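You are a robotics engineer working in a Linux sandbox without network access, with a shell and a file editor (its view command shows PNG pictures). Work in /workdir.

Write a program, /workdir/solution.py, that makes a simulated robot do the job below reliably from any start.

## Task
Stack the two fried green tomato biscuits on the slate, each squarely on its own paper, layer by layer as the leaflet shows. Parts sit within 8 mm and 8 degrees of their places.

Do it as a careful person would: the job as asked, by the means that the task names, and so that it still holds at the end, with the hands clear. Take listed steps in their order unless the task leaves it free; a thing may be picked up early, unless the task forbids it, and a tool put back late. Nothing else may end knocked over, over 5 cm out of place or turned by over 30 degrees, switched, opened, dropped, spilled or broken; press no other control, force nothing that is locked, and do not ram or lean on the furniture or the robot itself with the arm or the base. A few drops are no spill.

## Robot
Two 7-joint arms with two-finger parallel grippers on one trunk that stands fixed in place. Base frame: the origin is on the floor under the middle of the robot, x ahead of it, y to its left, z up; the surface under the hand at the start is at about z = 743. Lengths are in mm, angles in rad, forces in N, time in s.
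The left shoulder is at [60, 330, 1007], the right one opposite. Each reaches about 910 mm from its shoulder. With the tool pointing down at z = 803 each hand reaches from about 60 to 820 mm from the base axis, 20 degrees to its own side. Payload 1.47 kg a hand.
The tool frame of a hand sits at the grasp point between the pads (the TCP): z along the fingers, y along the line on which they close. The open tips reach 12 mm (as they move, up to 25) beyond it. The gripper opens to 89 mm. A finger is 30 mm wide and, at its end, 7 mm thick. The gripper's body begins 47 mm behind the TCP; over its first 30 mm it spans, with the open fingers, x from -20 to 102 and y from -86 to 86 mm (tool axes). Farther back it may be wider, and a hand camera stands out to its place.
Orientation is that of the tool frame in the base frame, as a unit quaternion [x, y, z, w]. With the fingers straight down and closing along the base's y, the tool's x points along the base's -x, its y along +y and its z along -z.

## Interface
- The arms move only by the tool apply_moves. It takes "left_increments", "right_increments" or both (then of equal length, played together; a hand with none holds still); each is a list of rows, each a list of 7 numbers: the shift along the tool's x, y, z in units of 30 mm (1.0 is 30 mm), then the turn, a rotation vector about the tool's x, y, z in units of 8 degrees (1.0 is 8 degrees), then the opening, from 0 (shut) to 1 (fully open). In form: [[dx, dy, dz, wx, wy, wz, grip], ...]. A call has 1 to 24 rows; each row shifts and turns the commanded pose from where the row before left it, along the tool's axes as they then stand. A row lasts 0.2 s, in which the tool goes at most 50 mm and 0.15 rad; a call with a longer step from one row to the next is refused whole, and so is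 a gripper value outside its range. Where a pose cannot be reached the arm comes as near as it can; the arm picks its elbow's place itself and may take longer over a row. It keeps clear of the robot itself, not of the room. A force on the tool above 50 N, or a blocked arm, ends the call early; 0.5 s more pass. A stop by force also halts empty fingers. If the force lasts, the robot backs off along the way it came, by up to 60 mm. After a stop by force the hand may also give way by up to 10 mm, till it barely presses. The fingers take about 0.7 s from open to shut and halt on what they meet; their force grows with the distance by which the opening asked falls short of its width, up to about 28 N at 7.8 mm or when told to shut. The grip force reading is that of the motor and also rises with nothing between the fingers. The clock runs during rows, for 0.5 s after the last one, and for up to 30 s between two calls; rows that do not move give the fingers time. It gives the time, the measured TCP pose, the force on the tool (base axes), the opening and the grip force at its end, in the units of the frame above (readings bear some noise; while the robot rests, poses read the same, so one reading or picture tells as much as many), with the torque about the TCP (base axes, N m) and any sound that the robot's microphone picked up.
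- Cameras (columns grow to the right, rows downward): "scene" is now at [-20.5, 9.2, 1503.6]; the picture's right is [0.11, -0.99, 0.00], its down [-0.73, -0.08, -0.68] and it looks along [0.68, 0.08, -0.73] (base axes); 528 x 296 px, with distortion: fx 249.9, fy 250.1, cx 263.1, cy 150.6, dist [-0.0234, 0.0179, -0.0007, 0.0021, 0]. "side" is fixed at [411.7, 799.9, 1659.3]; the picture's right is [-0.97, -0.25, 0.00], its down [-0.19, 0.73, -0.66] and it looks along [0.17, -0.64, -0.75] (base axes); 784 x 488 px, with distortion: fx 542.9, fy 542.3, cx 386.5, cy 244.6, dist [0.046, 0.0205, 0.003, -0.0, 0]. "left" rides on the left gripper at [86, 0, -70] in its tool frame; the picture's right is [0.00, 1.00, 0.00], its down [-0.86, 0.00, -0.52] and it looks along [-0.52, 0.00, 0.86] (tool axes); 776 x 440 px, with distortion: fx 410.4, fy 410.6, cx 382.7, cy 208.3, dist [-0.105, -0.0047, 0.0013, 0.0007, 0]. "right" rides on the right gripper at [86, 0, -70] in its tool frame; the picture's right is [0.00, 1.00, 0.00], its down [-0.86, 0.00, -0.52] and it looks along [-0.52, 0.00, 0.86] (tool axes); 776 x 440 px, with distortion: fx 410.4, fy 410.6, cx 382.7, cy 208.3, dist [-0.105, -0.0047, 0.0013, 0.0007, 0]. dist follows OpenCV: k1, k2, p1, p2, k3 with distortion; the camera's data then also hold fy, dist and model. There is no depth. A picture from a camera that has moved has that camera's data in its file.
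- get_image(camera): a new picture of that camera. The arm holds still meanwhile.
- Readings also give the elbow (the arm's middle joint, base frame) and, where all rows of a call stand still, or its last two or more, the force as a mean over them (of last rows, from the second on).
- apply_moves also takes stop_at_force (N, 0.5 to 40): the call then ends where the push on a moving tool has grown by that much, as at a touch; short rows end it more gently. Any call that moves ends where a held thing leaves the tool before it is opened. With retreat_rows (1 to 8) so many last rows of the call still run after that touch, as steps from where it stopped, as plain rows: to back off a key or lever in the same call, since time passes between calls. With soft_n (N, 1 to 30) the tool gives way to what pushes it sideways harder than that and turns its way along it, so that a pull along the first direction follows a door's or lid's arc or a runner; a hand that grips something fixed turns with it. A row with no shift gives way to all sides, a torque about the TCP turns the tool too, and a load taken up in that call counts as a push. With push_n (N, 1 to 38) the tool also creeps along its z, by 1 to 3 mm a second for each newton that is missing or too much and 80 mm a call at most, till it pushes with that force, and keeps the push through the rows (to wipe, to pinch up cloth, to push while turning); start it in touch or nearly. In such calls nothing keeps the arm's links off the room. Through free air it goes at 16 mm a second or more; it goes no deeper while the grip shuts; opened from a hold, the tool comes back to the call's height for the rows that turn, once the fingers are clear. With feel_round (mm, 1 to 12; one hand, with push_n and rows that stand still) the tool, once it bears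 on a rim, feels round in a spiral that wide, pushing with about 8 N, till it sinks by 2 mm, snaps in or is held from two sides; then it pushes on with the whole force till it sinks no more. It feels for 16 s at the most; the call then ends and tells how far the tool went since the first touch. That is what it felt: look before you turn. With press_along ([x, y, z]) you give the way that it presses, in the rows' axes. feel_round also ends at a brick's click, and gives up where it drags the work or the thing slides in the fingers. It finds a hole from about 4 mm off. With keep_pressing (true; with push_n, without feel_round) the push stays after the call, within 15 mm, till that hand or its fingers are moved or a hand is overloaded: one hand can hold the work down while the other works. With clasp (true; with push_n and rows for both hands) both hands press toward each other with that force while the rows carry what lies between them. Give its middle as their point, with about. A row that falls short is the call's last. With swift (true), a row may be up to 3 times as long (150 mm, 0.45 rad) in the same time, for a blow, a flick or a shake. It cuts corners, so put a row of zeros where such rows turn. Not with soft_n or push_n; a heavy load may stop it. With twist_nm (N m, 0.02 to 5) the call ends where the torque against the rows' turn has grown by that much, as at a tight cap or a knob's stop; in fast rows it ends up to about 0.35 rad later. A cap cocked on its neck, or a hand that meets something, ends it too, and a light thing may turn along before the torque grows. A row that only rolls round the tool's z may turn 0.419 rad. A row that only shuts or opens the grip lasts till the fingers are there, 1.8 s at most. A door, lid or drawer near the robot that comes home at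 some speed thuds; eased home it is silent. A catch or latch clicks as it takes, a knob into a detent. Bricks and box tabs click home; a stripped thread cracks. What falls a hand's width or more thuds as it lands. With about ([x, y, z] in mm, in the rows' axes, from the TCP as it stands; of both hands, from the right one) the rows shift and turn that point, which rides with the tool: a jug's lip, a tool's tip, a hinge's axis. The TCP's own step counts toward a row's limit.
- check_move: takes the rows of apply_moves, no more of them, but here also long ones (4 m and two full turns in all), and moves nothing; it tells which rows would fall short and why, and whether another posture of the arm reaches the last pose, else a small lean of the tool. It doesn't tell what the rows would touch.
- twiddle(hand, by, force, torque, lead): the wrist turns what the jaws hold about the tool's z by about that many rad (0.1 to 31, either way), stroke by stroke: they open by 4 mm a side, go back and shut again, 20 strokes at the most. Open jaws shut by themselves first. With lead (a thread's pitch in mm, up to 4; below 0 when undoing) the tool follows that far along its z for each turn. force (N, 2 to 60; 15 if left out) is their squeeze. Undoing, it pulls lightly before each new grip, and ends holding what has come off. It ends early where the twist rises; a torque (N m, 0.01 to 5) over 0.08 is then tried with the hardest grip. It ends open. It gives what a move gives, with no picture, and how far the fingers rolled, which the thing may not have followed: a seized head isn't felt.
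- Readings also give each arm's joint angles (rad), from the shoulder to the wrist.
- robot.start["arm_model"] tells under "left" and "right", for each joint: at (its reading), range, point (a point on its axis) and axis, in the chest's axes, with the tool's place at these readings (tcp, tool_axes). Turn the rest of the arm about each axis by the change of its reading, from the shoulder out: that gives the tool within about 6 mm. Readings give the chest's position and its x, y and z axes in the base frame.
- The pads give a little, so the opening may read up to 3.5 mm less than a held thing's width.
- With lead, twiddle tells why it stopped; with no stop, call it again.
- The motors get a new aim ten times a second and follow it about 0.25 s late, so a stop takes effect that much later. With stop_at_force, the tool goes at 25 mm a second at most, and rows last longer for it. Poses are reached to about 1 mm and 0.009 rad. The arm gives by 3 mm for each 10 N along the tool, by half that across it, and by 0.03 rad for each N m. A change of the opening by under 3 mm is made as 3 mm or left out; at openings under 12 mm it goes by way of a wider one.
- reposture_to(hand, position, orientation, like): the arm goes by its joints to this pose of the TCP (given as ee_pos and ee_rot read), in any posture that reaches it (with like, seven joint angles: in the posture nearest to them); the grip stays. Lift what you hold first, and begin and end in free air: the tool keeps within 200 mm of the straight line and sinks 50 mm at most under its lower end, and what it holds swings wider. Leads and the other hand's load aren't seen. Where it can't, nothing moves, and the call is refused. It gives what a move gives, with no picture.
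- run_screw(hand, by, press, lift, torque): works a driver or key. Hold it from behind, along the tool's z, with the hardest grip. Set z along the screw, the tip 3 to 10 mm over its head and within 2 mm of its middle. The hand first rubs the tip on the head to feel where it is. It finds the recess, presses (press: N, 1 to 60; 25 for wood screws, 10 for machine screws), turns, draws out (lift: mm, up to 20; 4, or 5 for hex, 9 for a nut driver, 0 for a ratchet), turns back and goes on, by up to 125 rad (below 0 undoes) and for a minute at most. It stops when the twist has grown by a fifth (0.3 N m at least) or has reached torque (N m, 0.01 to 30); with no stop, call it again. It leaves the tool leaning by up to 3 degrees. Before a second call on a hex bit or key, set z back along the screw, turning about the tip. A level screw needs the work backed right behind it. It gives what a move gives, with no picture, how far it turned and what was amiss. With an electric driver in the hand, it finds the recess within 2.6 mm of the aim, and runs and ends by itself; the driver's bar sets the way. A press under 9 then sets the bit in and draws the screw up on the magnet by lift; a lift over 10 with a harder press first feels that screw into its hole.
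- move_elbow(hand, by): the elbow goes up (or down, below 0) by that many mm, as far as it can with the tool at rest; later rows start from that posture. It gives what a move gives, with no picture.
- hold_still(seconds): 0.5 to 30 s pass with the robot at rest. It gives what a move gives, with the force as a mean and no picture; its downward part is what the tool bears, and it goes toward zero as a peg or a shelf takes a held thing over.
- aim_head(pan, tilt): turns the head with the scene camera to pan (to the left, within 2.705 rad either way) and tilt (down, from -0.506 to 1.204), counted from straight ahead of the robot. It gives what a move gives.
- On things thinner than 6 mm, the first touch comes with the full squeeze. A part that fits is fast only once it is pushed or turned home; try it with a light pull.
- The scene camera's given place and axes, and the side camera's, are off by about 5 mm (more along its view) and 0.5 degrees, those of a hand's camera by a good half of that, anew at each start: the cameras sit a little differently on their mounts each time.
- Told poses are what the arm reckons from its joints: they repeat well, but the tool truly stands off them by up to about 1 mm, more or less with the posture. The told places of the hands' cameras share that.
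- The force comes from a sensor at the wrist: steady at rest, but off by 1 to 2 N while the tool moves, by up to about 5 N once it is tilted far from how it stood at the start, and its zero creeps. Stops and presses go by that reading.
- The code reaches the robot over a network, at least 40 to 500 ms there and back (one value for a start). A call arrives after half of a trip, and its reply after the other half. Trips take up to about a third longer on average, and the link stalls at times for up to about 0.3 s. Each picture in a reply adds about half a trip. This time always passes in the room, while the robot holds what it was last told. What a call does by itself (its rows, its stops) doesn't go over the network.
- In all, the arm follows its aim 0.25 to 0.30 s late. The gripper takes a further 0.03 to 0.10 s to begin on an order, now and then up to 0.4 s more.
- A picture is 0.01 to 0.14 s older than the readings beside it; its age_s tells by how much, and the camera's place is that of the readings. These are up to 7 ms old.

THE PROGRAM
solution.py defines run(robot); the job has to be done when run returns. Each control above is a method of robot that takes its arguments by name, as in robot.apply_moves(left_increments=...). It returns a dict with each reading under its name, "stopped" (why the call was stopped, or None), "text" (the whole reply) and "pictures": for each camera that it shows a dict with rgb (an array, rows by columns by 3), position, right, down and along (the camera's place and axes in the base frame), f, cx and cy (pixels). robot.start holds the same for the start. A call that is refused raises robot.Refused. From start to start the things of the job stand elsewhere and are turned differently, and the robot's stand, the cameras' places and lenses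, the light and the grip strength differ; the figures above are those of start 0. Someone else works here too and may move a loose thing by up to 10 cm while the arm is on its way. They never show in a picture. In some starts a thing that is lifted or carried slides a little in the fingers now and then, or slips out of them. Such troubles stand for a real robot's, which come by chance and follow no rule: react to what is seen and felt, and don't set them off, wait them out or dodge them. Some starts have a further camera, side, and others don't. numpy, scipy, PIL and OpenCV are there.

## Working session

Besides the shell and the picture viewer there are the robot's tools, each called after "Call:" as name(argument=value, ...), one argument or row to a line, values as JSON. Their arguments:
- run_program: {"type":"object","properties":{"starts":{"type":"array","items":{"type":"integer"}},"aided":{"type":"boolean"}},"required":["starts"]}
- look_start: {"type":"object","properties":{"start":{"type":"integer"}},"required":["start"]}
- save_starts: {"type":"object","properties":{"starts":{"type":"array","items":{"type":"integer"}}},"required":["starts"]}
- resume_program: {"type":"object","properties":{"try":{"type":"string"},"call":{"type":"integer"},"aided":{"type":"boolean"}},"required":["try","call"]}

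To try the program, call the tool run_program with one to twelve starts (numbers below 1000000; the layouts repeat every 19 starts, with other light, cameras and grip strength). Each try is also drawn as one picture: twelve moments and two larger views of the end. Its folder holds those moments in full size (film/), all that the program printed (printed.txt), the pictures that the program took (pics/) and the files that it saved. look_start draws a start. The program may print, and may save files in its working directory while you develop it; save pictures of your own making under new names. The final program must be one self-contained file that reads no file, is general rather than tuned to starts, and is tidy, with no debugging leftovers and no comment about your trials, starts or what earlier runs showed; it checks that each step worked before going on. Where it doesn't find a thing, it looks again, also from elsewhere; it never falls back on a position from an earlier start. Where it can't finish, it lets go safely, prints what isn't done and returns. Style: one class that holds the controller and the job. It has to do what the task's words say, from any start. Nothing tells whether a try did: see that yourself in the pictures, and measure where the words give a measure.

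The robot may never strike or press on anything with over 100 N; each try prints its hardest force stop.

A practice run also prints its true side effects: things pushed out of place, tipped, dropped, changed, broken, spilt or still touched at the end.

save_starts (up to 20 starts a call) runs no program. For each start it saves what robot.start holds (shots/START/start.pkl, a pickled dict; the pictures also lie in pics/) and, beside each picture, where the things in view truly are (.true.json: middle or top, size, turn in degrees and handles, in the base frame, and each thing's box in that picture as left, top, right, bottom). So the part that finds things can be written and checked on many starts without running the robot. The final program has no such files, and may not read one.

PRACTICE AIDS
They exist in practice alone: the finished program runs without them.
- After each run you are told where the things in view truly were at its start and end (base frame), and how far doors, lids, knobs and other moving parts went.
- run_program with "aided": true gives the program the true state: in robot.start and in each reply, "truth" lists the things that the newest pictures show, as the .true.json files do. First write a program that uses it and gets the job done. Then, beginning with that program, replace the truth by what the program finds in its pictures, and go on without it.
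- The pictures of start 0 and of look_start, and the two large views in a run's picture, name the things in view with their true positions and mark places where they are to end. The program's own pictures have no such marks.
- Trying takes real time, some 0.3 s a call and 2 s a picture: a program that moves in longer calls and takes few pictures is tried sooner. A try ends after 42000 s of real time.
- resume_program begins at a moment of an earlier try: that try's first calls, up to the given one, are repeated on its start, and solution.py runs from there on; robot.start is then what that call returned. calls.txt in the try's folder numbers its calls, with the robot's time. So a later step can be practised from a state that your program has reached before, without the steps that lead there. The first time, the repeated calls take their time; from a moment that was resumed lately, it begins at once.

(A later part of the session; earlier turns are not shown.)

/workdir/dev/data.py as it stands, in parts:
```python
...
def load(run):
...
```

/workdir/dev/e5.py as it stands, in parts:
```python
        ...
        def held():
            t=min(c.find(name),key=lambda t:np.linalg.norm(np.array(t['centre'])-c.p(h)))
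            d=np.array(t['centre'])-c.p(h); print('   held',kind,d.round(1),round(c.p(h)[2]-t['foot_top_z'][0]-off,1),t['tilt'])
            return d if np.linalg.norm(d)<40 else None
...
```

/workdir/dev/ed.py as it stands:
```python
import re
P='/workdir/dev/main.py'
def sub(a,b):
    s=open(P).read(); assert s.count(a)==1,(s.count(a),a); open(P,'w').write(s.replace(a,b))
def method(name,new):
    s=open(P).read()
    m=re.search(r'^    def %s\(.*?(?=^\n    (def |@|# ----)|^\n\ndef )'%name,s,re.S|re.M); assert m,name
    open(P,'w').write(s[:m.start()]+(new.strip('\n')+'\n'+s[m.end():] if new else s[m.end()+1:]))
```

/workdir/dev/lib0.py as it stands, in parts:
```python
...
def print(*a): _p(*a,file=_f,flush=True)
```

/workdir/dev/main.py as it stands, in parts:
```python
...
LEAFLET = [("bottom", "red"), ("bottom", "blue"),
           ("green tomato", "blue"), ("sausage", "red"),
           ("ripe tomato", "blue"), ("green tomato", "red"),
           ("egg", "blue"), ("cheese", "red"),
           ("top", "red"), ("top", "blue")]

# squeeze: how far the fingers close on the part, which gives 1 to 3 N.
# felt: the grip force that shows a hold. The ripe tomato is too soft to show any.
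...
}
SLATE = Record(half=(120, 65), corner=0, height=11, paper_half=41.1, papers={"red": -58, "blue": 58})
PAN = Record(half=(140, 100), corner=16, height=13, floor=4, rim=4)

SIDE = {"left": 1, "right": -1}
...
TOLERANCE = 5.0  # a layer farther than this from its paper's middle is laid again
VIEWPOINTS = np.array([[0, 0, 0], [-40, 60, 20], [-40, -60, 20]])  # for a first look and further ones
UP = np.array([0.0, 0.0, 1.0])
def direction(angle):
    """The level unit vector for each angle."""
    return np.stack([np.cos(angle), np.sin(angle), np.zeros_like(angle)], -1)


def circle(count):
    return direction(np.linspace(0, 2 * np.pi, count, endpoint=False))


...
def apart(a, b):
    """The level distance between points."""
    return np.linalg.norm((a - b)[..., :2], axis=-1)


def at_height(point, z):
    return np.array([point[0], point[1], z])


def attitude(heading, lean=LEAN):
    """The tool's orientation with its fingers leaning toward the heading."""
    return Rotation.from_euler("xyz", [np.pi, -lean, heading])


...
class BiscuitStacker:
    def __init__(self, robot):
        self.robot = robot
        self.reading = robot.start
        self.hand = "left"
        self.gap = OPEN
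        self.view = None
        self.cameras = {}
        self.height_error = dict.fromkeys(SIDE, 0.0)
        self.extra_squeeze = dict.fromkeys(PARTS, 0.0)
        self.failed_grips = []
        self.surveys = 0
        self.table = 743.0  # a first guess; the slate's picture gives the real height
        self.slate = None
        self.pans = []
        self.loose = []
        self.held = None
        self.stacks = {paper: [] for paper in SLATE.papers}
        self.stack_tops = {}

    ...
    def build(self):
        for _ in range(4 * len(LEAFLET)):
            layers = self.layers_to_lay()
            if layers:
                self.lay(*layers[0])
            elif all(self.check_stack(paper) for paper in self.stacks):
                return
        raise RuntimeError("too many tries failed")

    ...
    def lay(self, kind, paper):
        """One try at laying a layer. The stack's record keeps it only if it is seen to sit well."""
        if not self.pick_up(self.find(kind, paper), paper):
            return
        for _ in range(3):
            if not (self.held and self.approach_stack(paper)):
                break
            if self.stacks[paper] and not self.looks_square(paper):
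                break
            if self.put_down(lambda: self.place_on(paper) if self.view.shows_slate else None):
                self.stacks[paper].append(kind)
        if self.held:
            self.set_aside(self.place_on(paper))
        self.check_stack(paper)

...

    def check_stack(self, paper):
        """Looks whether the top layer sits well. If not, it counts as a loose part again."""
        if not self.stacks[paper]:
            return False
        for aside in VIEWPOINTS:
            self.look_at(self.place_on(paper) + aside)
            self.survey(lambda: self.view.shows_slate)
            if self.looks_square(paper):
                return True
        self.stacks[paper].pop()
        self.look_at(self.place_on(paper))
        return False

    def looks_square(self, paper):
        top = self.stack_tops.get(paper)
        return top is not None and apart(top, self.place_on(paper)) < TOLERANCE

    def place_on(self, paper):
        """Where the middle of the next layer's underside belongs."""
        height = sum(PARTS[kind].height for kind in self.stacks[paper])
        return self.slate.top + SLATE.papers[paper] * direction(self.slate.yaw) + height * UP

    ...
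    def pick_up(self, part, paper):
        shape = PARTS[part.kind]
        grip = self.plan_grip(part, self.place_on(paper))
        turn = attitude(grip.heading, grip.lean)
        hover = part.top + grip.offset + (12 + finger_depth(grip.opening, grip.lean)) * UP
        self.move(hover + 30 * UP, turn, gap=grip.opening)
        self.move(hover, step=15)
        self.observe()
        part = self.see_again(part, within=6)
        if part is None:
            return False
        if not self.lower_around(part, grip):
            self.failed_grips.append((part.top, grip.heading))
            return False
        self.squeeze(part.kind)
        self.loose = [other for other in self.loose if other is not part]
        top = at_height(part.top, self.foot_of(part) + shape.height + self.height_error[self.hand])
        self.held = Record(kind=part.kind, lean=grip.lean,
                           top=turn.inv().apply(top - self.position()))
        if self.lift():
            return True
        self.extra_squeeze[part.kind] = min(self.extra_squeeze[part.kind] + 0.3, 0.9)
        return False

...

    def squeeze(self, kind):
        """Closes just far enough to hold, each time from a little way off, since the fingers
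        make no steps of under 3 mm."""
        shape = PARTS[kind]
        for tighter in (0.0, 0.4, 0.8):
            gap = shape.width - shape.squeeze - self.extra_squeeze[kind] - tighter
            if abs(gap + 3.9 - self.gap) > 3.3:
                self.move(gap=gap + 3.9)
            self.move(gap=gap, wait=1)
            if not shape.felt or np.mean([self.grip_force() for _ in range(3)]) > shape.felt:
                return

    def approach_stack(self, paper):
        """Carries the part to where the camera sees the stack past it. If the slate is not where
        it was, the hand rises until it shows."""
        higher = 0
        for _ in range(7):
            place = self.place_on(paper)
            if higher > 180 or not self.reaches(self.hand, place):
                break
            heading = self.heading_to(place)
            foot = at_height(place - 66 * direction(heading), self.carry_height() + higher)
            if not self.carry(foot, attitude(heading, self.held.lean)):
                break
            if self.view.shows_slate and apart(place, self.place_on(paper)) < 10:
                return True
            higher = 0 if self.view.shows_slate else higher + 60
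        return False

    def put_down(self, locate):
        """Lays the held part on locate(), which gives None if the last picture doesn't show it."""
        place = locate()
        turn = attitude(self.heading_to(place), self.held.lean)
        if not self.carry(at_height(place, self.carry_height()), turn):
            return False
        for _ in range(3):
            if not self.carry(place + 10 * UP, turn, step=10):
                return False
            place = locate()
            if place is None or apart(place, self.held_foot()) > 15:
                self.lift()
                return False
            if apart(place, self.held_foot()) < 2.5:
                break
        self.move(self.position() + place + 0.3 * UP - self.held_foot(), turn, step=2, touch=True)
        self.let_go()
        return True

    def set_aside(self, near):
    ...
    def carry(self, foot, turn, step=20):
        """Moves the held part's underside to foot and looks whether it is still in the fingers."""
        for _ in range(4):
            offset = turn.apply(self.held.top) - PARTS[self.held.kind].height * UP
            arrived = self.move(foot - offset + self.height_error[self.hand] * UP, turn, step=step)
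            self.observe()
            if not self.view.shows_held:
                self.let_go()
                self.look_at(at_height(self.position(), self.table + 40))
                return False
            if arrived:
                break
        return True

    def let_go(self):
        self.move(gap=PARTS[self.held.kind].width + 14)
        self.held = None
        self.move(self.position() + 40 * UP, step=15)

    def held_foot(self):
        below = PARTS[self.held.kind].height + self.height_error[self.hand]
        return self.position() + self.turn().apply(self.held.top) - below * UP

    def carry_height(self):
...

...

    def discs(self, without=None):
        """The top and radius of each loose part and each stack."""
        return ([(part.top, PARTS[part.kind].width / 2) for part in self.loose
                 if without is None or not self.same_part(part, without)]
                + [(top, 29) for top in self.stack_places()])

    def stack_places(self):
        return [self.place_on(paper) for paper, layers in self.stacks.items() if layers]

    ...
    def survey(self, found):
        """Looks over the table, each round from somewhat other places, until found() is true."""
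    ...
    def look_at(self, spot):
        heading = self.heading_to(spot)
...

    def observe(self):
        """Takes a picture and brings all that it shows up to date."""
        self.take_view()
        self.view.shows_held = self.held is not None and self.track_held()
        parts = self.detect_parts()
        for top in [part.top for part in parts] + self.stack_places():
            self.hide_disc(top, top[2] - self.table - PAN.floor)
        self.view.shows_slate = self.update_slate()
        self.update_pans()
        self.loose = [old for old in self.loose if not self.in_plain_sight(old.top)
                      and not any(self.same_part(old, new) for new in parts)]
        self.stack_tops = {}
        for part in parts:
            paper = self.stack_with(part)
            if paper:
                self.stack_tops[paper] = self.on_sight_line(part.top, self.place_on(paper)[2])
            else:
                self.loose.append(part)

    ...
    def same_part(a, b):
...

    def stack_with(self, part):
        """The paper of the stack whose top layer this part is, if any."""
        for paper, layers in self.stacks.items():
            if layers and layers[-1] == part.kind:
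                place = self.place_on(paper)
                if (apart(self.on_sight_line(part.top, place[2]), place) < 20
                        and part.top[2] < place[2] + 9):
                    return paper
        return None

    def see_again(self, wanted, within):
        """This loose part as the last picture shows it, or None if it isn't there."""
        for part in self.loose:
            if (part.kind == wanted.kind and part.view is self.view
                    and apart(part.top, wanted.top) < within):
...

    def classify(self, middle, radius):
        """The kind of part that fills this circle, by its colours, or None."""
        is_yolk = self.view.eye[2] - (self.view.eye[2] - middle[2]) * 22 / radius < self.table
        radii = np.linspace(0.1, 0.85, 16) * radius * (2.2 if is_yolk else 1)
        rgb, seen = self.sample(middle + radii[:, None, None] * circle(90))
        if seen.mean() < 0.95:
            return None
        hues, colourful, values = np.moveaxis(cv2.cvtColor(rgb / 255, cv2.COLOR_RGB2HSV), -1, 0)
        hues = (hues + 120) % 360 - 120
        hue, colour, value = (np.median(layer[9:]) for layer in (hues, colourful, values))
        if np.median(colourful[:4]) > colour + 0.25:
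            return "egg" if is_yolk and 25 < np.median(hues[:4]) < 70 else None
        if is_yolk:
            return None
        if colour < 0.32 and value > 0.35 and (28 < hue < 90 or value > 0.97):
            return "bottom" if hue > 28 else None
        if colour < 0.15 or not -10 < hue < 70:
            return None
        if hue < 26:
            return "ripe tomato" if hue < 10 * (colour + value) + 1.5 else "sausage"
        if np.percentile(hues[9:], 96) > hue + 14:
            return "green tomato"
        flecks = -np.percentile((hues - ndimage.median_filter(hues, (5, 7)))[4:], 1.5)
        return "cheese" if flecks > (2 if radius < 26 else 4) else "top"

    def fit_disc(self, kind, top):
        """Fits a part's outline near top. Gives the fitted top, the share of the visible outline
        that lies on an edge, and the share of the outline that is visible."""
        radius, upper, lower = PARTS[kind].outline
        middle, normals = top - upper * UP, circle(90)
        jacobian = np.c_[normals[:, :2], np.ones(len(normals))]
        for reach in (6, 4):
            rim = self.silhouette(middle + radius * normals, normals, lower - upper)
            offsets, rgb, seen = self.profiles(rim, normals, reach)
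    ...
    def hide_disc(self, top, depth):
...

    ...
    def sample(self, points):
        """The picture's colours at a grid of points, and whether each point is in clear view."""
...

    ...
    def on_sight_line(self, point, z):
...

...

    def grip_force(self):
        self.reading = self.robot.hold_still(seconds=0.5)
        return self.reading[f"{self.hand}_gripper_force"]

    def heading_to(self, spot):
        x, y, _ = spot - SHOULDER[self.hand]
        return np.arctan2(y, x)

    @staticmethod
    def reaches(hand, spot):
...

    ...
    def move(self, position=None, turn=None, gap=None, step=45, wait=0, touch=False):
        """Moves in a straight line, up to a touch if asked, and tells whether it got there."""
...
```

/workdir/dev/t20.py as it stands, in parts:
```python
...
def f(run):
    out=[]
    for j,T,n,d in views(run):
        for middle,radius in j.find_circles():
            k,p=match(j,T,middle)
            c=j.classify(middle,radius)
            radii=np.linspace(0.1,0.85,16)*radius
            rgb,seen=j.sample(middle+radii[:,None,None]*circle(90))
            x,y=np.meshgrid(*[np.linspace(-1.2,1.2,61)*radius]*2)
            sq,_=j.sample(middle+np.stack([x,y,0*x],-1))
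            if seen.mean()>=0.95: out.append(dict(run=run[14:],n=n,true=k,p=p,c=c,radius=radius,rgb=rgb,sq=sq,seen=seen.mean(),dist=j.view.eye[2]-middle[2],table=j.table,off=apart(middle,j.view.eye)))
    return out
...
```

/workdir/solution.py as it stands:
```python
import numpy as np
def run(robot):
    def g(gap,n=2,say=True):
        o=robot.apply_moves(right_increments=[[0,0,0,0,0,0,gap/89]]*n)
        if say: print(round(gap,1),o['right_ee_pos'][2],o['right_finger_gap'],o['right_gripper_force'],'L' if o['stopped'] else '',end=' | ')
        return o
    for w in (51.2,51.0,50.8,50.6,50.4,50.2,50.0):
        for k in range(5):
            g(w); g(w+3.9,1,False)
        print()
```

View /workdir/v.png

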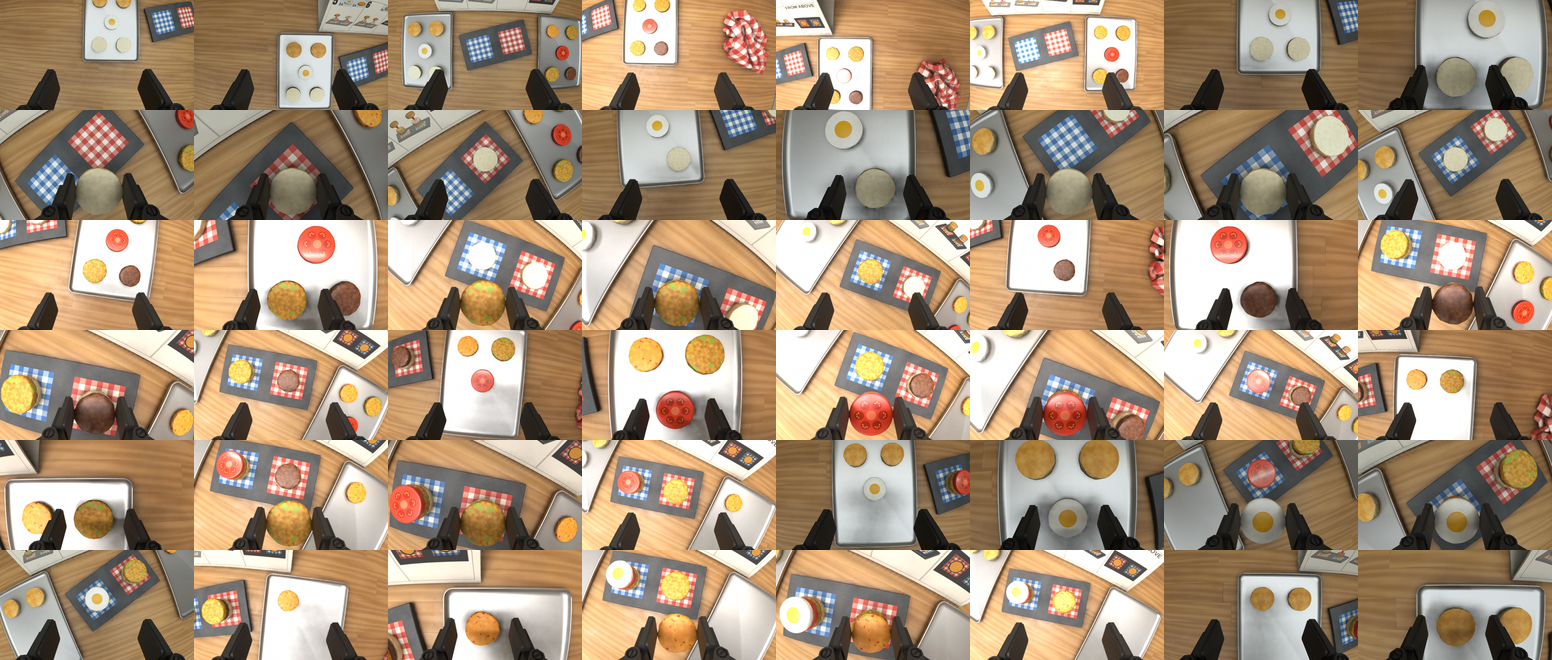

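```bash
cd /workdir/dev && cat > e11.py <<'E'
from ed import *
s=open(P).read()
a=s.index('# squeeze: how far'); b=s.index('SLATE = Record')
sub(s[a:b],'''# hold: the grip force that carries the part. give: how far the fingers may close on it at most.
# outline: the radius of its visible edge (for the egg, the yolk's) and how far under its top
# that edge begins and ends.
PARTS = {
    "bottom": Record(width=54, height=14, hold=0.5, give=3.5, outline=(26.9, 2.2, 12.9)),
    "top": Record(width=54, height=20, hold=0.5, give=3.5, outline=(26.4, 5.1, 18.6)),
    "cheese": Record(width=50, height=11, hold=0.5, give=3.5, outline=(24.5, 2.0, 8.0)),
    "egg": Record(width=54, height=12, hold=0.6, give=3.5, outline=(11.7, 0.0, 0.0)),
    "sausage": Record(width=52, height=13, hold=0.6, give=3.5, outline=(25.4, 3.3, 9.0)),
    "green tomato": Record(width=57, height=14, hold=0.6, give=3.5, outline=(27.9, 3.2, 10.6)),
    "ripe tomato": Record(width=55, height=11, hold=0.3, give=1.4, outline=(27.2, 2.3, 8.2)),
}
''')
sub('''SLATE = Record(half=(120, 65), corner=0, height=11, paper_half=41.1, papers={"red": -58, "blue": 58})
''','''SLATE = Record(half=(120, 65), corner=0, height=11, paper_half=41.1,
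               papers={"red": -58, "blue": 58})
''')
sub('''  # for a first look and further ones''','''  # a first look and two more''')
sub('''        self.extra_squeeze = dict.fromkeys(PARTS, 0.0)
''','''        self.slips = dict.fromkeys(PARTS, 0)
''')
sub('''            if self.stacks[paper] and not self.looks_square(paper):
                break
''','')
sub('''        self.extra_squeeze[part.kind] = min(self.extra_squeeze[part.kind] + 0.3, 0.9)
''','''        self.failed_grips.append((part.top, grip.heading))
''')
method('squeeze','''
    def squeeze(self, kind):
        """Closes bit by bit until the part is felt, and a bit more if it keeps slipping. Each
        closing begins a little way off, since the fingers make no steps of under 3 mm."""
        shape, wanted = PARTS[kind], 1 + (self.slips[kind] > 1)
        for gap in shape.width - np.arange(0.6, shape.give, 0.35):
            if abs(gap + 3.9 - self.gap) > 3.3:
                self.move(gap=gap + 3.9)
            self.move(gap=gap, wait=1)
            wanted -= self.grip_force() > shape.hold
            if not wanted:
                return
''')
method('approach_stack','''
    def approach_stack(self, paper):
        """Carries the part to where the camera sees the stack past it, and tells whether that is
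        ready for it. As long as it doesn't show so, the hand rises for a wider view."""
        higher = 0
        for _ in range(7):
            place = self.place_on(paper)
            if higher > 180 or not self.reaches(self.hand, place):
                break
            heading = self.heading_to(place)
            foot = at_height(place - 66 * direction(heading), self.carry_height() + higher)
            if not self.carry(foot, attitude(heading, self.held.lean)):
                break
            if apart(place, self.place_on(paper)) > 10:
                higher = 0
            elif self.view.shows_slate and (not self.stacks[paper] or self.looks_square(paper)):
                return True
            else:
                higher += 60
        return False
''')
sub('''            if apart(place, self.held_foot()) < 2.5:
                break
''','''            if apart(place, self.held_foot()) < 2.5:
                break
        # A part that has slipped onto its place still looks held, until the hand rises.
        if self.grip_force() < 0.2 and not self.carry(place + 30 * UP, turn, step=10):
            return False
''')
method('grip_force','''
    def grip_force(self):
        forces = [self.reading[f"{self.hand}_gripper_force"]]
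        for _ in range(3):
            self.reading = self.robot.hold_still(seconds=0.5)
            forces.append(self.reading[f"{self.hand}_gripper_force"])
        return np.mean(forces)
''')
method('stack_with','''
    def stack_with(self, part):
        """The paper of the stack whose top layer this part is, and not its twin lying on it."""
        has_twin = sum(kind == part.kind for kind, _ in LEAFLET) > 1
        for paper, layers in self.stacks.items():
            place = self.place_on(paper)
            if (layers[-1:] == [part.kind] and self.in_line(part.top, place)
                    and not (has_twin and part.top[2] > place[2] + 0.7 * PARTS[part.kind].height)):
                return paper
        return None

    def in_line(self, point, top):
        return apart(self.on_sight_line(point, top[2]), top) < 20
''')
method('classify','''
    def classify(self, middle, radius):
        """The kind of part that fills this circle, by its colours, or None. Where these are
        washed out, it is the kind that was last known to lie there."""
        is_yolk = self.view.eye[2] - (self.view.eye[2] - middle[2]) * 22 / radius < self.table
        radii = np.linspace(0.1, 0.85, 16) * radius * (2.2 if is_yolk else 1)
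        rgb, seen = self.sample(middle + radii[:, None, None] * circle(90))
        if seen.mean() < 0.95:
            return None
        rgb[~ndimage.minimum_filter(seen, 5)] = np.median(rgb[9:], (0, 1))
        hues, colourful, values = np.moveaxis(cv2.cvtColor(rgb / 255, cv2.COLOR_RGB2HSV), -1, 0)
        hues = (hues + 120) % 360 - 120
        hue, colour, value = (np.median(layer[9:]) for layer in (hues, colourful, values))
        if np.percentile(colourful[:4], 50 if is_yolk else 80) > colour + 0.25:
            return "egg" if is_yolk and 25 < np.median(hues[:4]) < 70 else None
        if is_yolk:
            return None
        if np.mean(rgb[..., 1] > 245) > 0.2 or (value > 0.9 and colour < 0.32 and hue < 28):
            known = [(layers[-1], self.place_on(paper)) for paper, layers in self.stacks.items()
                     if layers] + [(part.kind, part.top) for part in self.loose]
            return next((kind for kind, top in known
                         if kind != "egg" and self.in_line(middle, top)), None)
        if colour < 0.32 and value > 0.35 and 28 < hue < 90:
            return "bottom"
        if colour < 0.15 or not -10 < hue < 70:
            return None
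        if hue < 26:
            return "ripe tomato" if hue < 10 * (colour + value) - 1 else "sausage"
        if np.percentile(hues[9:], 96) > hue + 14:
            return "green tomato"
        flecks = -np.sort((hues - ndimage.median_filter(hues, (5, 7)))[4:], None)[:5].mean()
        return "cheese" if flecks > 4.6 else "top"
''')
E
python e11.py; cat > t23.py <<'E'
import pickle,numpy as np
from collections import Counter
O=pickle.load(open('c1.pkl','rb'))
C=Counter();A=Counter()
for o in O:
    if o['true'] and o['radius']>20 and o['true']!='egg':
        k=(o['run'],o['true'],'low' if o['p'][2]-o['table']<24 else 'high')
        A[k]+=1; C[k]+=np.mean(o['rgb'][...,1]>245)>0.2
for k in sorted(A):
    if C[k]>0.2*A[k]: print(k,C[k],A[k])
E
python t23.py
```

```text
('008_start1', 'bottom', 'low') 4 9
('008_start12', 'bottom', 'low') 3 11
('008_start22', 'bottom', 'high') 6 14
('010_start100', 'bottom', 'high') 3 11
('010_start100', 'cheese', 'high') 1 4
('010_start100', 'green tomato', 'high') 3 13
('010_start101', 'bottom', 'high') 3 12
('010_start104', 'bottom', 'high') 3 10
('010_start109', 'bottom', 'low') 4 13
('010_start110', 'bottom', 'high') 4 11
('010_start110', 'bottom', 'low') 3 9
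('010_start95', 'bottom', 'high') 6 11
('010_start95', 'bottom', 'low') 3 8
('010_start95', 'cheese', 'high') 1 4
('010_start99', 'bottom', 'high') 6 11
('010_start99', 'bottom', 'low') 4 10
('015_start1', 'bottom', 'low') 9 14
('016_start11', 'bottom', 'high') 5 22
('016_start11', 'bottom', 'low') 4 16
('016_start12', 'bottom', 'high') 7 19
('016_start12', 'bottom', 'low') 5 14
('016_start15', 'bottom', 'low') 5 14
('016_start3', 'bottom', 'high') 6 16
('016_start3', 'bottom', 'low') 6 16
```

```bash
cd /workdir/dev && cat > e12.py <<'E'
from ed import *
sub('''        if np.mean(rgb[..., 1] > 245) > 0.2 or (value > 0.9 and colour < 0.32 and hue < 28):
            known = [(layers[-1], self.place_on(paper)) for paper, layers in self.stacks.items()
                     if layers] + [(part.kind, part.top) for part in self.loose]
            return next((kind for kind, top in known
                         if kind != "egg" and self.in_line(middle, top)), None)
''','''        if np.mean(rgb[..., 1] > 245) > 0.2 or (value > 0.9 and colour < 0.15):
            for part in self.loose + self.top_layers():
                if part.kind in (PALE if colour < 0.25 else YELLOW) and self.in_line(middle, part.top):
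                    return part.kind
''')
sub('''SLATE = Record(''','''PALE, YELLOW = ("bottom", "ripe tomato"), ("green tomato", "cheese", "top")  # when overexposed
SLATE = Record(''')
method('discs','''
    def discs(self, without=None):
        """The top and radius of each loose part and each stack."""
        return ([(part.top, PARTS[part.kind].width / 2) for part in self.loose
                 if without is None or not self.same_part(part, without)]
                + [(layer.top, 29) for layer in self.top_layers()])
''')
method('stack_places','''
    def top_layers(self):
        return [Record(kind=layers[-1], top=self.place_on(paper))
                for paper, layers in self.stacks.items() if layers]
''')
sub('''        for top in [part.top for part in parts] + self.stack_places():
            self.hide_disc(top, top[2] - self.table - PAN.floor)
''','''        for part in parts + self.top_layers():
            self.hide_disc(part.top, part.top[2] - self.table - PAN.floor)
''')
method('check_stack','''
    def check_stack(self, paper):
        """Looks whether the top layer sits well. If not, it counts as a loose part again, unless
        a fallen part merely covers it."""
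        if not self.stacks[paper]:
            return False
        for aside in VIEWPOINTS:
            self.look_at(self.place_on(paper) + aside)
            self.survey(lambda: self.view.shows_slate)
            if self.looks_square(paper):
                return True
        place = self.place_on(paper)
        if not any(apart(part.top, place) < 55 and part.kind != self.stacks[paper][-1]
                   for part in self.loose):
            self.stacks[paper].pop()
            self.look_at(self.place_on(paper))
        return False
''')
sub('''            if not self.view.shows_held:
                self.let_go()
''','''            if not self.view.shows_held:
                self.slips[self.held.kind] += 1
                self.let_go()
''')
E
python e12.py; cd ..; cat dev/main.py dev/hook.py > solution.py; python -c "import solution"; awk 'length>100' dev/main.py
```

```text
                if part.kind in (PALE if colour < 0.25 else YELLOW) and self.in_line(middle, part.top):
        if all(found[edges].sum() > 0.75 * max(visible[edges].sum(), 20) for edges in (ends, ~ends)):
        return (cv2.remap(self.view.rgb, pixels, None, cv2.INTER_LINEAR, None, cv2.BORDER_REPLICATE),
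```

Call:
run_program(
  starts=[100,2,4,6,8,9,10,14,17,18],
  aided=true,
)

```text
start 100: the program ran to its end; ended at 2409 s after 1896 calls; force stops 0; side effects: none; picture: runs/019_start100/film.png
truly, at the start (base frame, mm): serving slate middle [678.0, 22.0, 752.0], turned 104.0 degrees; biscuit bottom middle [577.0, 321.0, 758.0], turned -91.0 degrees; sausage patty middle [568.0, -275.0, 757.0], turned -91.0 degrees; fried green tomato middle [569.0, -189.0, 758.0], turned -91.0 degrees; pimento cheese round middle [729.0, -191.0, 756.0], turned -91.0 degrees; biscuit top middle [737.0, 319.0, 761.0], turned -91.0 degrees; biscuit bottom middle [576.0, 235.0, 758.0], turned -91.0 degrees; fried green tomato middle [728.0, -277.0, 758.0], turned -91.0 degrees; ripe tomato round middle [649.0, -233.0, 756.0], turned -91.0 degrees; egg round middle [656.0, 277.0, 757.0], turned -91.0 degrees; biscuit top middle [736.0, 233.0, 761.0], turned -91.0 degrees; bread pan middle [656.0, 277.0, 753.0], turned -91.0 degrees; fillings pan middle [649.0, -233.0, 753.0], turned -91.0 degrees
truly, at the end (base frame, mm): serving slate middle [678.0, 22.0, 752.0], turned 104.0 degrees; biscuit bottom middle [663.0, 78.0, 765.0], turned -113.0 degrees; sausage patty middle [691.0, -34.0, 778.0], turned -72.0 degrees; fried green tomato middle [664.0, 78.0, 779.0], turned -73.0 degrees; pimento cheese round middle [729.0, -191.0, 756.0], turned -91.0 degrees; biscuit top middle [737.0, 319.0, 761.0], turned -91.0 degrees; biscuit bottom middle [692.0, -34.0, 765.0], turned -110.0 degrees; fried green tomato middle [537.0, 63.0, 754.0], turned -72.0 degrees; ripe tomato round middle [656.0, 73.0, 791.0], turned -67.0 degrees; egg round middle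 [656.0, 277.0, 757.0], turned -91.0 degrees; biscuit top middle [736.0, 233.0, 761.0], turned -91.0 degrees; checked towel middle [606.0, -582.0, 769.0], its own corners [[578.0, -574.0, 748.0], [701.0, -527.0, 748.0], [710.0, -617.0, 748.0], [462.0, -680.0, 748.0]], 23% lying open; bread pan middle [656.0, 277.0, 753.0], turned -91.0 degrees; fillings pan middle [649.0, -233.0, 753.0], turned -91.0 degrees
Stopped: too many tries failed. Not done: green tomato on the blue paper, ripe tomato on the blue paper, green tomato on the red paper, egg on the blue paper, cheese on the red paper, top on the red paper, top on the blue paper.

start 2: the program ran to its end; ended at 495 s after 381 calls; force stops 0; side effects: none; picture: runs/019_start2/film.png
truly, at the start (base frame, mm): serving slate middle [627.0, 54.0, 741.0], turned -3.0 degrees; biscuit bottom middle [591.0, 379.0, 746.0], turned 179.0 degrees; sausage patty middle [566.0, -196.0, 746.0], turned -93.0 degrees; fried green tomato middle [571.0, -110.0, 746.0], turned -93.0 degrees; pimento cheese round middle [731.0, -119.0, 745.0], turned -93.0 degrees; biscuit top middle [739.0, 392.0, 749.0], turned -89.0 degrees; biscuit bottom middle [581.0, 303.0, 746.0], turned -89.0 degrees; fried green tomato middle [726.0, -204.0, 746.0], turned -93.0 degrees; ripe tomato round middle [649.0, -157.0, 745.0], turned -93.0 degrees; egg round middle [660.0, 348.0, 745.0], turned -89.0 degrees; biscuit top middle [741.0, 306.0, 749.0], turned -89.0 degrees; fillings pan middle [649.0, -157.0, 742.0], turned -93.0 degrees; bread pan middle [660.0, 348.0, 742.0], turned -89.0 degrees
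truly, at the end (base frame, mm): serving slate middle [627.0, 54.0, 741.0], turned -3.0 degrees; biscuit bottom middle [684.0, 50.0, 753.0], turned 149.0 degrees; sausage patty middle [569.0, 57.0, 767.0], turned -70.0 degrees; fried green tomato middle [684.0, 50.0, 767.0], turned -86.0 degrees; pimento cheese round middle [569.0, 57.0, 793.0], turned -74.0 degrees; biscuit top middle [684.0, 51.0, 807.0], turned -118.0 degrees; biscuit bottom middle [570.0, 57.0, 753.0], turned -132.0 degrees; fried green tomato middle [569.0, 55.0, 780.0], turned -67.0 degrees; ripe tomato round middle [684.0, 51.0, 780.0], turned -78.0 degrees; egg round middle [685.0, 51.0, 791.0], turned -115.0 degrees; biscuit top middle [569.0, 57.0, 808.0], turned -115.0 degrees; checked towel middle [641.0, -512.0, 757.0], its own corners [[613.0, -505.0, 736.0], [734.0, -454.0, 736.0], [746.0, -544.0, 736.0], [501.0, -616.0, 736.0]], 23% lying open; bread pan middle [660.0, 348.0, 742.0], turned -89.0 degrees; fillings pan middle [649.0, -157.0, 742.0], turned -93.0 degrees
Both biscuits are stacked.

start 4: the program ran to its end; ended at 515 s after 383 calls; force stops 0; side effects: none; picture: runs/019_start4/film.png
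truly, at the start (base frame, mm): serving slate middle [670.0, 60.0, 755.0], turned 171.0 degrees; biscuit bottom middle [666.0, 382.0, 760.0], turned -96.0 degrees; sausage patty middle [562.0, -187.0, 760.0], turned -97.0 degrees; fried green tomato middle [573.0, -102.0, 760.0], turned -97.0 degrees; pimento cheese round middle [732.0, -122.0, 759.0], turned -97.0 degrees; biscuit top middle [825.0, 364.0, 763.0], turned -96.0 degrees; biscuit bottom middle [657.0, 297.0, 760.0], turned -96.0 degrees; fried green tomato middle [721.0, -208.0, 760.0], turned -97.0 degrees; ripe tomato round middle [647.0, -155.0, 759.0], turned -97.0 degrees; egg round middle [741.0, 331.0, 759.0], turned -96.0 degrees; biscuit top middle [816.0, 279.0, 763.0], turned -96.0 degrees; checked towel middle [609.0, -519.0, 771.0], its own corners [[582.0, -508.0, 750.0], [709.0, -474.0, 750.0], [709.0, -564.0, 750.0], [456.0, -604.0, 750.0]], 23% lying open
truly, at the end (base frame, mm): serving slate middle [670.0, 60.0, 755.0], turned 171.0 degrees; biscuit bottom middle [613.0, 69.0, 767.0], turned -127.0 degrees; sausage patty middle [729.0, 51.0, 780.0], turned -84.0 degrees; fried green tomato middle [614.0, 68.0, 781.0], turned -86.0 degrees; pimento cheese round middle [728.0, 52.0, 806.0], turned -85.0 degrees; biscuit top middle [610.0, 68.0, 821.0], turned -125.0 degrees; biscuit bottom middle [728.0, 50.0, 767.0], turned -116.0 degrees; fried green tomato middle [728.0, 51.0, 794.0], turned -78.0 degrees; ripe tomato round middle [615.0, 70.0, 793.0], turned -78.0 degrees; egg round middle [612.0, 70.0, 805.0], turned -122.0 degrees; biscuit top middle [727.0, 52.0, 822.0], turned -115.0 degrees; checked towel middle [609.0, -519.0, 771.0], its own corners [[582.0, -508.0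, 750.0], [709.0, -474.0, 750.0], [709.0, -564.0, 750.0], [456.0, -604.0, 750.0]], 23% lying open; bread pan middle [741.0, 331.0, 756.0], turned -96.0 degrees; fillings pan middle [647.0, -155.0, 756.0], turned -97.0 degrees
Both biscuits are stacked.

start 6: the program ran to its end; ended at 472 s after 376 calls; force stops 0; side effects: none; picture: runs/019_start6/film.png
truly, at the start (base frame, mm): serving slate middle [694.0, 39.0, 743.0], turned 112.0 degrees; biscuit bottom middle [653.0, 343.0, 749.0], turned -39.0 degrees; sausage patty middle [593.0, -249.0, 748.0], turned -96.0 degrees; fried green tomato middle [603.0, -164.0, 749.0], turned -96.0 degrees; pimento cheese round middle [762.0, -181.0, 747.0], turned -96.0 degrees; biscuit top middle [841.0, 320.0, 752.0], turned -95.0 degrees; biscuit bottom middle [674.0, 248.0, 749.0], turned -95.0 degrees; fried green tomato middle [752.0, -267.0, 749.0], turned -96.0 degrees; ripe tomato round middle [678.0, -215.0, 747.0], turned -96.0 degrees; egg round middle [757.0, 284.0, 748.0], turned -95.0 degrees; biscuit top middle [833.0, 234.0, 752.0], turned -95.0 degrees; fillings pan middle [678.0, -215.0, 744.0], turned -96.0 degrees; checked towel middle [644.0, -569.0, 760.0], its own corners [[617.0, -559.0, 739.0], [743.0, -521.0, 739.0], [745.0, -612.0, 739.0], [493.0, -657.0, 739.0]], 23% lying open
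truly, at the end (base frame, mm): serving slate middle [694.0, 39.0, 743.0], turned 112.0 degrees; biscuit bottom middle [672.0, 93.0, 756.0], turned -61.0 degrees; sausage patty middle [716.0, -14.0, 769.0], turned -77.0 degrees; fried green tomato middle [673.0, 92.0, 770.0], turned -79.0 degrees; pimento cheese round middle [716.0, -14.0, 795.0], turned -82.0 degrees; biscuit top middle [673.0, 93.0, 810.0], turned -116.0 degrees; biscuit bottom middle [716.0, -16.0, 756.0], turned -115.0 degrees; fried green tomato middle [716.0, -14.0, 783.0], turned -76.0 degrees; ripe tomato round middle [673.0, 94.0, 782.0], turned -72.0 degrees; egg round middle [672.0, 93.0, 794.0], turned -112.0 degrees; biscuit top middle [717.0, -14.0, 811.0], turned -116.0 degrees; checked towel middle [644.0, -569.0, 760.0], its own corners [[617.0, -559.0, 739.0], [743.0, -521.0, 739.0], [745.0, -612.0, 739.0], [493.0, -657.0, 739.0]], 23% lying open; fillings pan middle [678.0, -215.0, 744.0], turned -96.0 degrees; bread pan middle [757.0, 284.0, 744.0], turned -95.0 degrees
Both biscuits are stacked.

start 8: the program ran to its end; ended at 464 s after 398 calls; force stops 0; side effects: none; picture: runs/019_start8/film.png
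truly, at the start (base frame, mm): serving slate middle [669.0, -1.0, 748.0], turned 13.0 degrees; biscuit bottom middle [606.0, 256.0, 754.0], turned -91.0 degrees; sausage patty middle [553.0, -324.0, 753.0], turned -91.0 degrees; fried green tomato middle [555.0, -238.0, 754.0], turned -91.0 degrees; pimento cheese round middle [715.0, -242.0, 752.0], turned -91.0 degrees; biscuit top middle [766.0, 254.0, 757.0], turned -91.0 degrees; biscuit bottom middle [605.0, 170.0, 754.0], turned -91.0 degrees; fried green tomato middle [713.0, -328.0, 754.0], turned -91.0 degrees; ripe tomato round middle [634.0, -283.0, 752.0], turned -91.0 degrees; egg round middle [686.0, 212.0, 753.0], turned -91.0 degrees; biscuit top middle [765.0, 168.0, 757.0], turned -91.0 degrees; fillings pan middle [634.0, -283.0, 749.0], turned -91.0 degrees
truly, at the end (base frame, mm): serving slate middle [669.0, -1.0, 748.0], turned 13.0 degrees; biscuit bottom middle [725.0, 11.0, 761.0], turned -108.0 degrees; sausage patty middle [612.0, -13.0, 774.0], turned -62.0 degrees; fried green tomato middle [612.0, -13.0, 788.0], turned -72.0 degrees; pimento cheese round middle [613.0, -13.0, 800.0], turned -70.0 degrees; biscuit top middle [725.0, 11.0, 815.0], turned -110.0 degrees; biscuit bottom middle [613.0, -15.0, 761.0], turned -118.0 degrees; fried green tomato middle [726.0, 12.0, 775.0], turned -65.0 degrees; ripe tomato round middle [726.0, 13.0, 787.0], turned -69.0 degrees; egg round middle [726.0, 11.0, 799.0], turned -106.0 degrees; biscuit top middle [612.0, -14.0, 816.0], turned -110.0 degrees; fillings pan middle [634.0, -283.0, 749.0], turned -91.0 degrees; checked towel middle [639.0, -647.0, 765.0], its own corners [[611.0, -639.0, 744.0], [733.0, -592.0, 744.0], [743.0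, -682.0, 744.0], [495.0, -746.0, 744.0]], 23% lying open; bread pan middle [686.0, 212.0, 749.0], turned -91.0 degrees
Both biscuits are stacked.

start 9: the program ran to its end; ended at 640 s after 373 calls; force stops 0; side effects: none; picture: runs/019_start9/film.png
truly, at the start (base frame, mm): serving slate middle [600.0, 39.0, 754.0], turned 52.0 degrees; biscuit bottom middle [563.0, 457.0, 755.0], turned 56.0 degrees; sausage patty middle [523.0, -260.0, 759.0], turned -91.0 degrees; fried green tomato middle [525.0, -174.0, 759.0], turned -91.0 degrees; pimento cheese round middle [685.0, -178.0, 758.0], turned -91.0 degrees; biscuit top middle [728.0, 334.0, 762.0], turned -91.0 degrees; biscuit bottom middle [567.0, 252.0, 759.0], turned -91.0 degrees; fried green tomato middle [683.0, -264.0, 759.0], turned -91.0 degrees; ripe tomato round middle [604.0, -219.0, 758.0], turned -91.0 degrees; egg round middle [647.0, 293.0, 758.0], turned -91.0 degrees; biscuit top middle [726.0, 248.0, 762.0], turned -91.0 degrees; fillings pan middle [604.0, -219.0, 755.0], turned -91.0 degrees
truly, at the end (base frame, mm): serving slate middle [600.0, 39.0, 754.0], turned 52.0 degrees; biscuit bottom middle [636.0, 85.0, 766.0], turned 19.0 degrees; sausage patty middle [565.0, -7.0, 779.0], turned -68.0 degrees; fried green tomato middle [635.0, 85.0, 780.0], turned -74.0 degrees; pimento cheese round middle [565.0, -7.0, 805.0], turned -72.0 degrees; biscuit top middle [636.0, 85.0, 820.0], turned -115.0 degrees; biscuit bottom middle [566.0, -7.0, 766.0], turned -116.0 degrees; fried green tomato middle [565.0, -7.0, 793.0], turned -65.0 degrees; ripe tomato round middle [636.0, 86.0, 792.0], turned -67.0 degrees; egg round middle [636.0, 85.0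, 804.0], turned -110.0 degrees; biscuit top middle [565.0, -6.0, 821.0], turned -118.0 degrees; checked towel middle [593.0, -565.0, 770.0], its own corners [[565.0, -557.0, 749.0], [688.0, -511.0, 749.0], [696.0, -601.0, 749.0], [448.0, -663.0, 749.0]], 23% lying open; bread pan middle [647.0, 293.0, 755.0], turned -91.0 degrees; fillings pan middle [604.0, -219.0, 755.0], turned -91.0 degrees
Both biscuits are stacked.

start 10: the program ran to its end; ended at 469 s after 395 calls; force stops 0; side effects: none; picture: runs/019_start10/film.png
truly, at the start (base frame, mm): serving slate middle [598.0, -31.0, 752.0], turned 30.0 degrees; biscuit bottom middle [549.0, 375.0, 753.0], turned 120.0 degrees; sausage patty middle [549.0, -314.0, 757.0], turned -91.0 degrees; fried green tomato middle [551.0, -228.0, 757.0], turned -91.0 degrees; pimento cheese round middle [711.0, -231.0, 756.0], turned -91.0 degrees; biscuit top middle [720.0, 279.0, 760.0], turned -91.0 degrees; biscuit bottom middle [559.0, 196.0, 757.0], turned -91.0 degrees; fried green tomato middle [709.0, -317.0, 757.0], turned -91.0 degrees; ripe tomato round middle [630.0, -273.0, 756.0], turned -91.0 degrees; egg round middle [639.0, 237.0, 756.0], turned -91.0 degrees; biscuit top middle [719.0, 193.0, 760.0], turned -91.0 degrees; fillings pan middle [630.0, -273.0, 753.0], turned -91.0 degrees
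truly, at the end (base frame, mm): serving slate middle [598.0, -31.0, 752.0], turned 30.0 degrees; biscuit bottom middle [648.0, -1.0, 764.0], turned 32.0 degrees; sausage patty middle [549.0, -60.0, 778.0], turned -113.0 degrees; fried green tomato middle [547.0, -60.0, 791.0], turned -69.0 degrees; pimento cheese round middle [549.0, -60.0, 804.0], turned -71.0 degrees; biscuit top middle [647.0, -2.0, 818.0], turned -115.0 degrees; biscuit bottom middle [549.0, -60.0, 764.0], turned -115.0 degrees; fried green tomato middle [648.0, -2.0, 778.0], turned -64.0 degrees; ripe tomato round middle [648.0, -1.0, 791.0], turned -68.0 degrees; egg round middle [647.0, -2.0, 802.0], turned -112.0 degrees; biscuit top middle [548.0, -59.0, 819.0], turned -118.0 degrees; fillings pan middle [630.0, -273.0, 753.0], turned -91.0 degrees; checked towel middle [587.0, -621.0, 768.0], its own corners [[559.0, -613.0, 747.0], [681.0, -567.0, 747.0], [690.0, -657.0, 747.0], [442.0, -719.0, 747.0]], 23% lying open; bread pan middle [639.0, 237.0, 753.0], turned -91.0 degrees
Both biscuits are stacked.

start 14: the program ran to its end; ended at 476 s after 362 calls; force stops 0; side effects: none; picture: runs/019_start14/film.png
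truly, at the start (base frame, mm): serving slate middle [671.0, -25.0, 747.0], turned -9.0 degrees; biscuit bottom middle [599.0, 332.0, 753.0], turned -76.0 degrees; sausage patty middle [571.0, -274.0, 752.0], turned -97.0 degrees; fried green tomato middle [581.0, -189.0, 753.0], turned -97.0 degrees; pimento cheese round middle [740.0, -209.0, 751.0], turned -97.0 degrees; biscuit top middle [773.0, 300.0, 756.0], turned -93.0 degrees; biscuit bottom middle [609.0, 222.0, 753.0], turned -93.0 degrees; fried green tomato middle [729.0, -294.0, 753.0], turned -97.0 degrees; ripe tomato round middle [655.0, -242.0, 751.0], turned -97.0 degrees; egg round middle [691.0, 261.0, 752.0], turned -93.0 degrees; biscuit top middle [769.0, 214.0, 756.0], turned -93.0 degrees; fillings pan middle [655.0, -242.0, 748.0], turned -97.0 degrees
truly, at the end (base frame, mm): serving slate middle [671.0, -25.0, 747.0], turned -9.0 degrees; biscuit bottom middle [729.0, -33.0, 760.0], turned -44.0 degrees; sausage patty middle [614.0, -16.0, 773.0], turned -73.0 degrees; fried green tomato middle [728.0, -35.0, 773.0], turned -88.0 degrees; pimento cheese round middle [614.0, -16.0, 799.0], turned -76.0 degrees; biscuit top middle [728.0, -34.0, 813.0], turned -119.0 degrees; biscuit bottom middle [614.0, -17.0, 760.0], turned -114.0 degrees; fried green tomato middle [614.0, -17.0, 786.0], turned -71.0 degrees; ripe tomato round middle [729.0, -35.0, 786.0], turned -81.0 degrees; egg round middle [728.0, -34.0, 797.0], turned -115.0 degrees; biscuit top middle [614.0, -16.0, 814.0], turned -115.0 degrees; checked towel middle [609.0, -595.0, 764.0], its own corners [[582.0, -586.0, 743.0], [706.0, -544.0, 743.0], [712.0, -635.0, 743.0], [462.0, -689.0, 743.0]], 23% lying open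; fillings pan middle [655.0, -242.0, 748.0], turned -97.0 degrees; bread pan middle [691.0, 261.0, 748.0], turned -93.0 degrees
Both biscuits are stacked.

start 17: the program ran to its end; ended at 503 s after 385 calls; force stops 0; side effects: none; picture: runs/019_start17/film.png
truly, at the start (base frame, mm): serving slate middle [639.0, -59.0, 746.0], turned 170.0 degrees; biscuit bottom middle [599.0, 298.0, 752.0], turned -94.0 degrees; sausage patty middle [557.0, -296.0, 751.0], turned -94.0 degrees; fried green tomato middle [563.0, -210.0, 752.0], turned -94.0 degrees; pimento cheese round middle [723.0, -222.0, 750.0], turned -94.0 degrees; biscuit top middle [758.0, 287.0, 755.0], turned -94.0 degrees; biscuit bottom middle [593.0, 213.0, 752.0], turned -94.0 degrees; fried green tomato middle [716.0, -307.0, 752.0], turned -94.0 degrees; ripe tomato round middle [640.0, -259.0, 750.0], turned -94.0 degrees; egg round middle [676.0, 250.0, 751.0], turned -94.0 degrees; biscuit top middle [752.0, 201.0, 755.0], turned -94.0 degrees; bread pan middle [676.0, 250.0, 747.0], turned -94.0 degrees; fillings pan middle [640.0, -259.0, 747.0], turned -94.0 degrees; checked towel middle [578.0, -605.0, 763.0], its own corners [[551.0, -595.0, 742.0], [676.0, -555.0, 742.0], [680.0, -646.0, 742.0], [429.0, -695.0, 742.0]], 23% lying open
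truly, at the end (base frame, mm): serving slate middle [639.0, -59.0, 746.0], turned 170.0 degrees; biscuit bottom middle [582.0, -50.0, 759.0], turned -127.0 degrees; sausage patty middle [696.0, -68.0, 772.0], turned -76.0 degrees; fried green tomato middle [583.0, -50.0, 773.0], turned -79.0 degrees; pimento cheese round middle [696.0, -69.0, 798.0], turned -81.0 degrees; biscuit top middle [582.0, -51.0, 813.0], turned -127.0 degrees; biscuit bottom middle [696.0, -69.0, 759.0], turned -113.0 degrees; fried green tomato middle [695.0, -69.0, 786.0], turned -74.0 degrees; ripe tomato round middle [583.0, -50.0, 785.0], turned -55.0 degrees; egg round middle [582.0, -49.0, 797.0], turned -122.0 degrees; biscuit top middle [696.0, -70.0, 814.0], turned -115.0 degrees; checked towel middle [578.0, -605.0, 763.0], its own corners [[551.0, -595.0, 742.0], [676.0, -555.0, 742.0], [680.0, -646.0, 742.0], [429.0, -695.0, 742.0]], 23% lying open; fillings pan middle [640.0, -259.0, 747.0], turned -94.0 degrees; bread pan middle [676.0, 250.0, 747.0], turned -94.0 degrees
Both biscuits are stacked.

start 18: the program ran to its end; ended at 564 s after 365 calls; force stops 0; side effects: none; picture: runs/019_start18/film.png
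truly, at the start (base frame, mm): serving slate middle [620.0, -27.0, 741.0], turned -9.0 degrees; biscuit bottom middle [559.0, 292.0, 746.0], turned -86.0 degrees; sausage patty middle [570.0, -301.0, 746.0], turned -83.0 degrees; fried green tomato middle [560.0, -216.0, 746.0], turned -83.0 degrees; pimento cheese round middle [719.0, -197.0, 745.0], turned -83.0 degrees; biscuit top middle [719.0, 303.0, 749.0], turned -86.0 degrees; biscuit bottom middle [566.0, 206.0, 746.0], turned -86.0 degrees; fried green tomato middle [729.0, -283.0, 746.0], turned -83.0 degrees; ripe tomato round middle [645.0, -249.0, 745.0], turned -83.0 degrees; egg round middle [642.0, 255.0, 745.0], turned -86.0 degrees; biscuit top middle [725.0, 218.0, 749.0], turned -86.0 degrees; fillings pan middle [645.0, -249.0, 742.0], turned -83.0 degrees
truly, at the end (base frame, mm): serving slate middle [620.0, -27.0, 741.0], turned -9.0 degrees; biscuit bottom middle [678.0, -37.0, 753.0], turned -103.0 degrees; sausage patty middle [563.0, -19.0, 767.0], turned -55.0 degrees; fried green tomato middle [677.0, -36.0, 767.0], turned -71.0 degrees; pimento cheese round middle [564.0, -18.0, 793.0], turned -63.0 degrees; biscuit top middle [678.0, -36.0, 807.0], turned -114.0 degrees; biscuit bottom middle [564.0, -18.0, 753.0], turned -107.0 degrees; fried green tomato middle [564.0, -19.0, 780.0], turned -55.0 degrees; ripe tomato round middle [678.0, -36.0, 780.0], turned -65.0 degrees; egg round middle [678.0, -36.0, 791.0], turned -109.0 degrees; biscuit top middle [563.0, -17.0, 808.0], turned -111.0 degrees; bread pan middle [642.0, 255.0, 742.0], turned -86.0 degrees; fillings pan middle [645.0, -249.0, 742.0], turned -83.0 degrees; checked towel middle [669.0, -605.0, 757.0],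 its own corners [[640.0, -599.0, 736.0], [758.0, -542.0, 736.0], [775.0, -631.0, 736.0], [534.0, -716.0, 736.0]], 23% lying open
Both biscuits are stacked.
```

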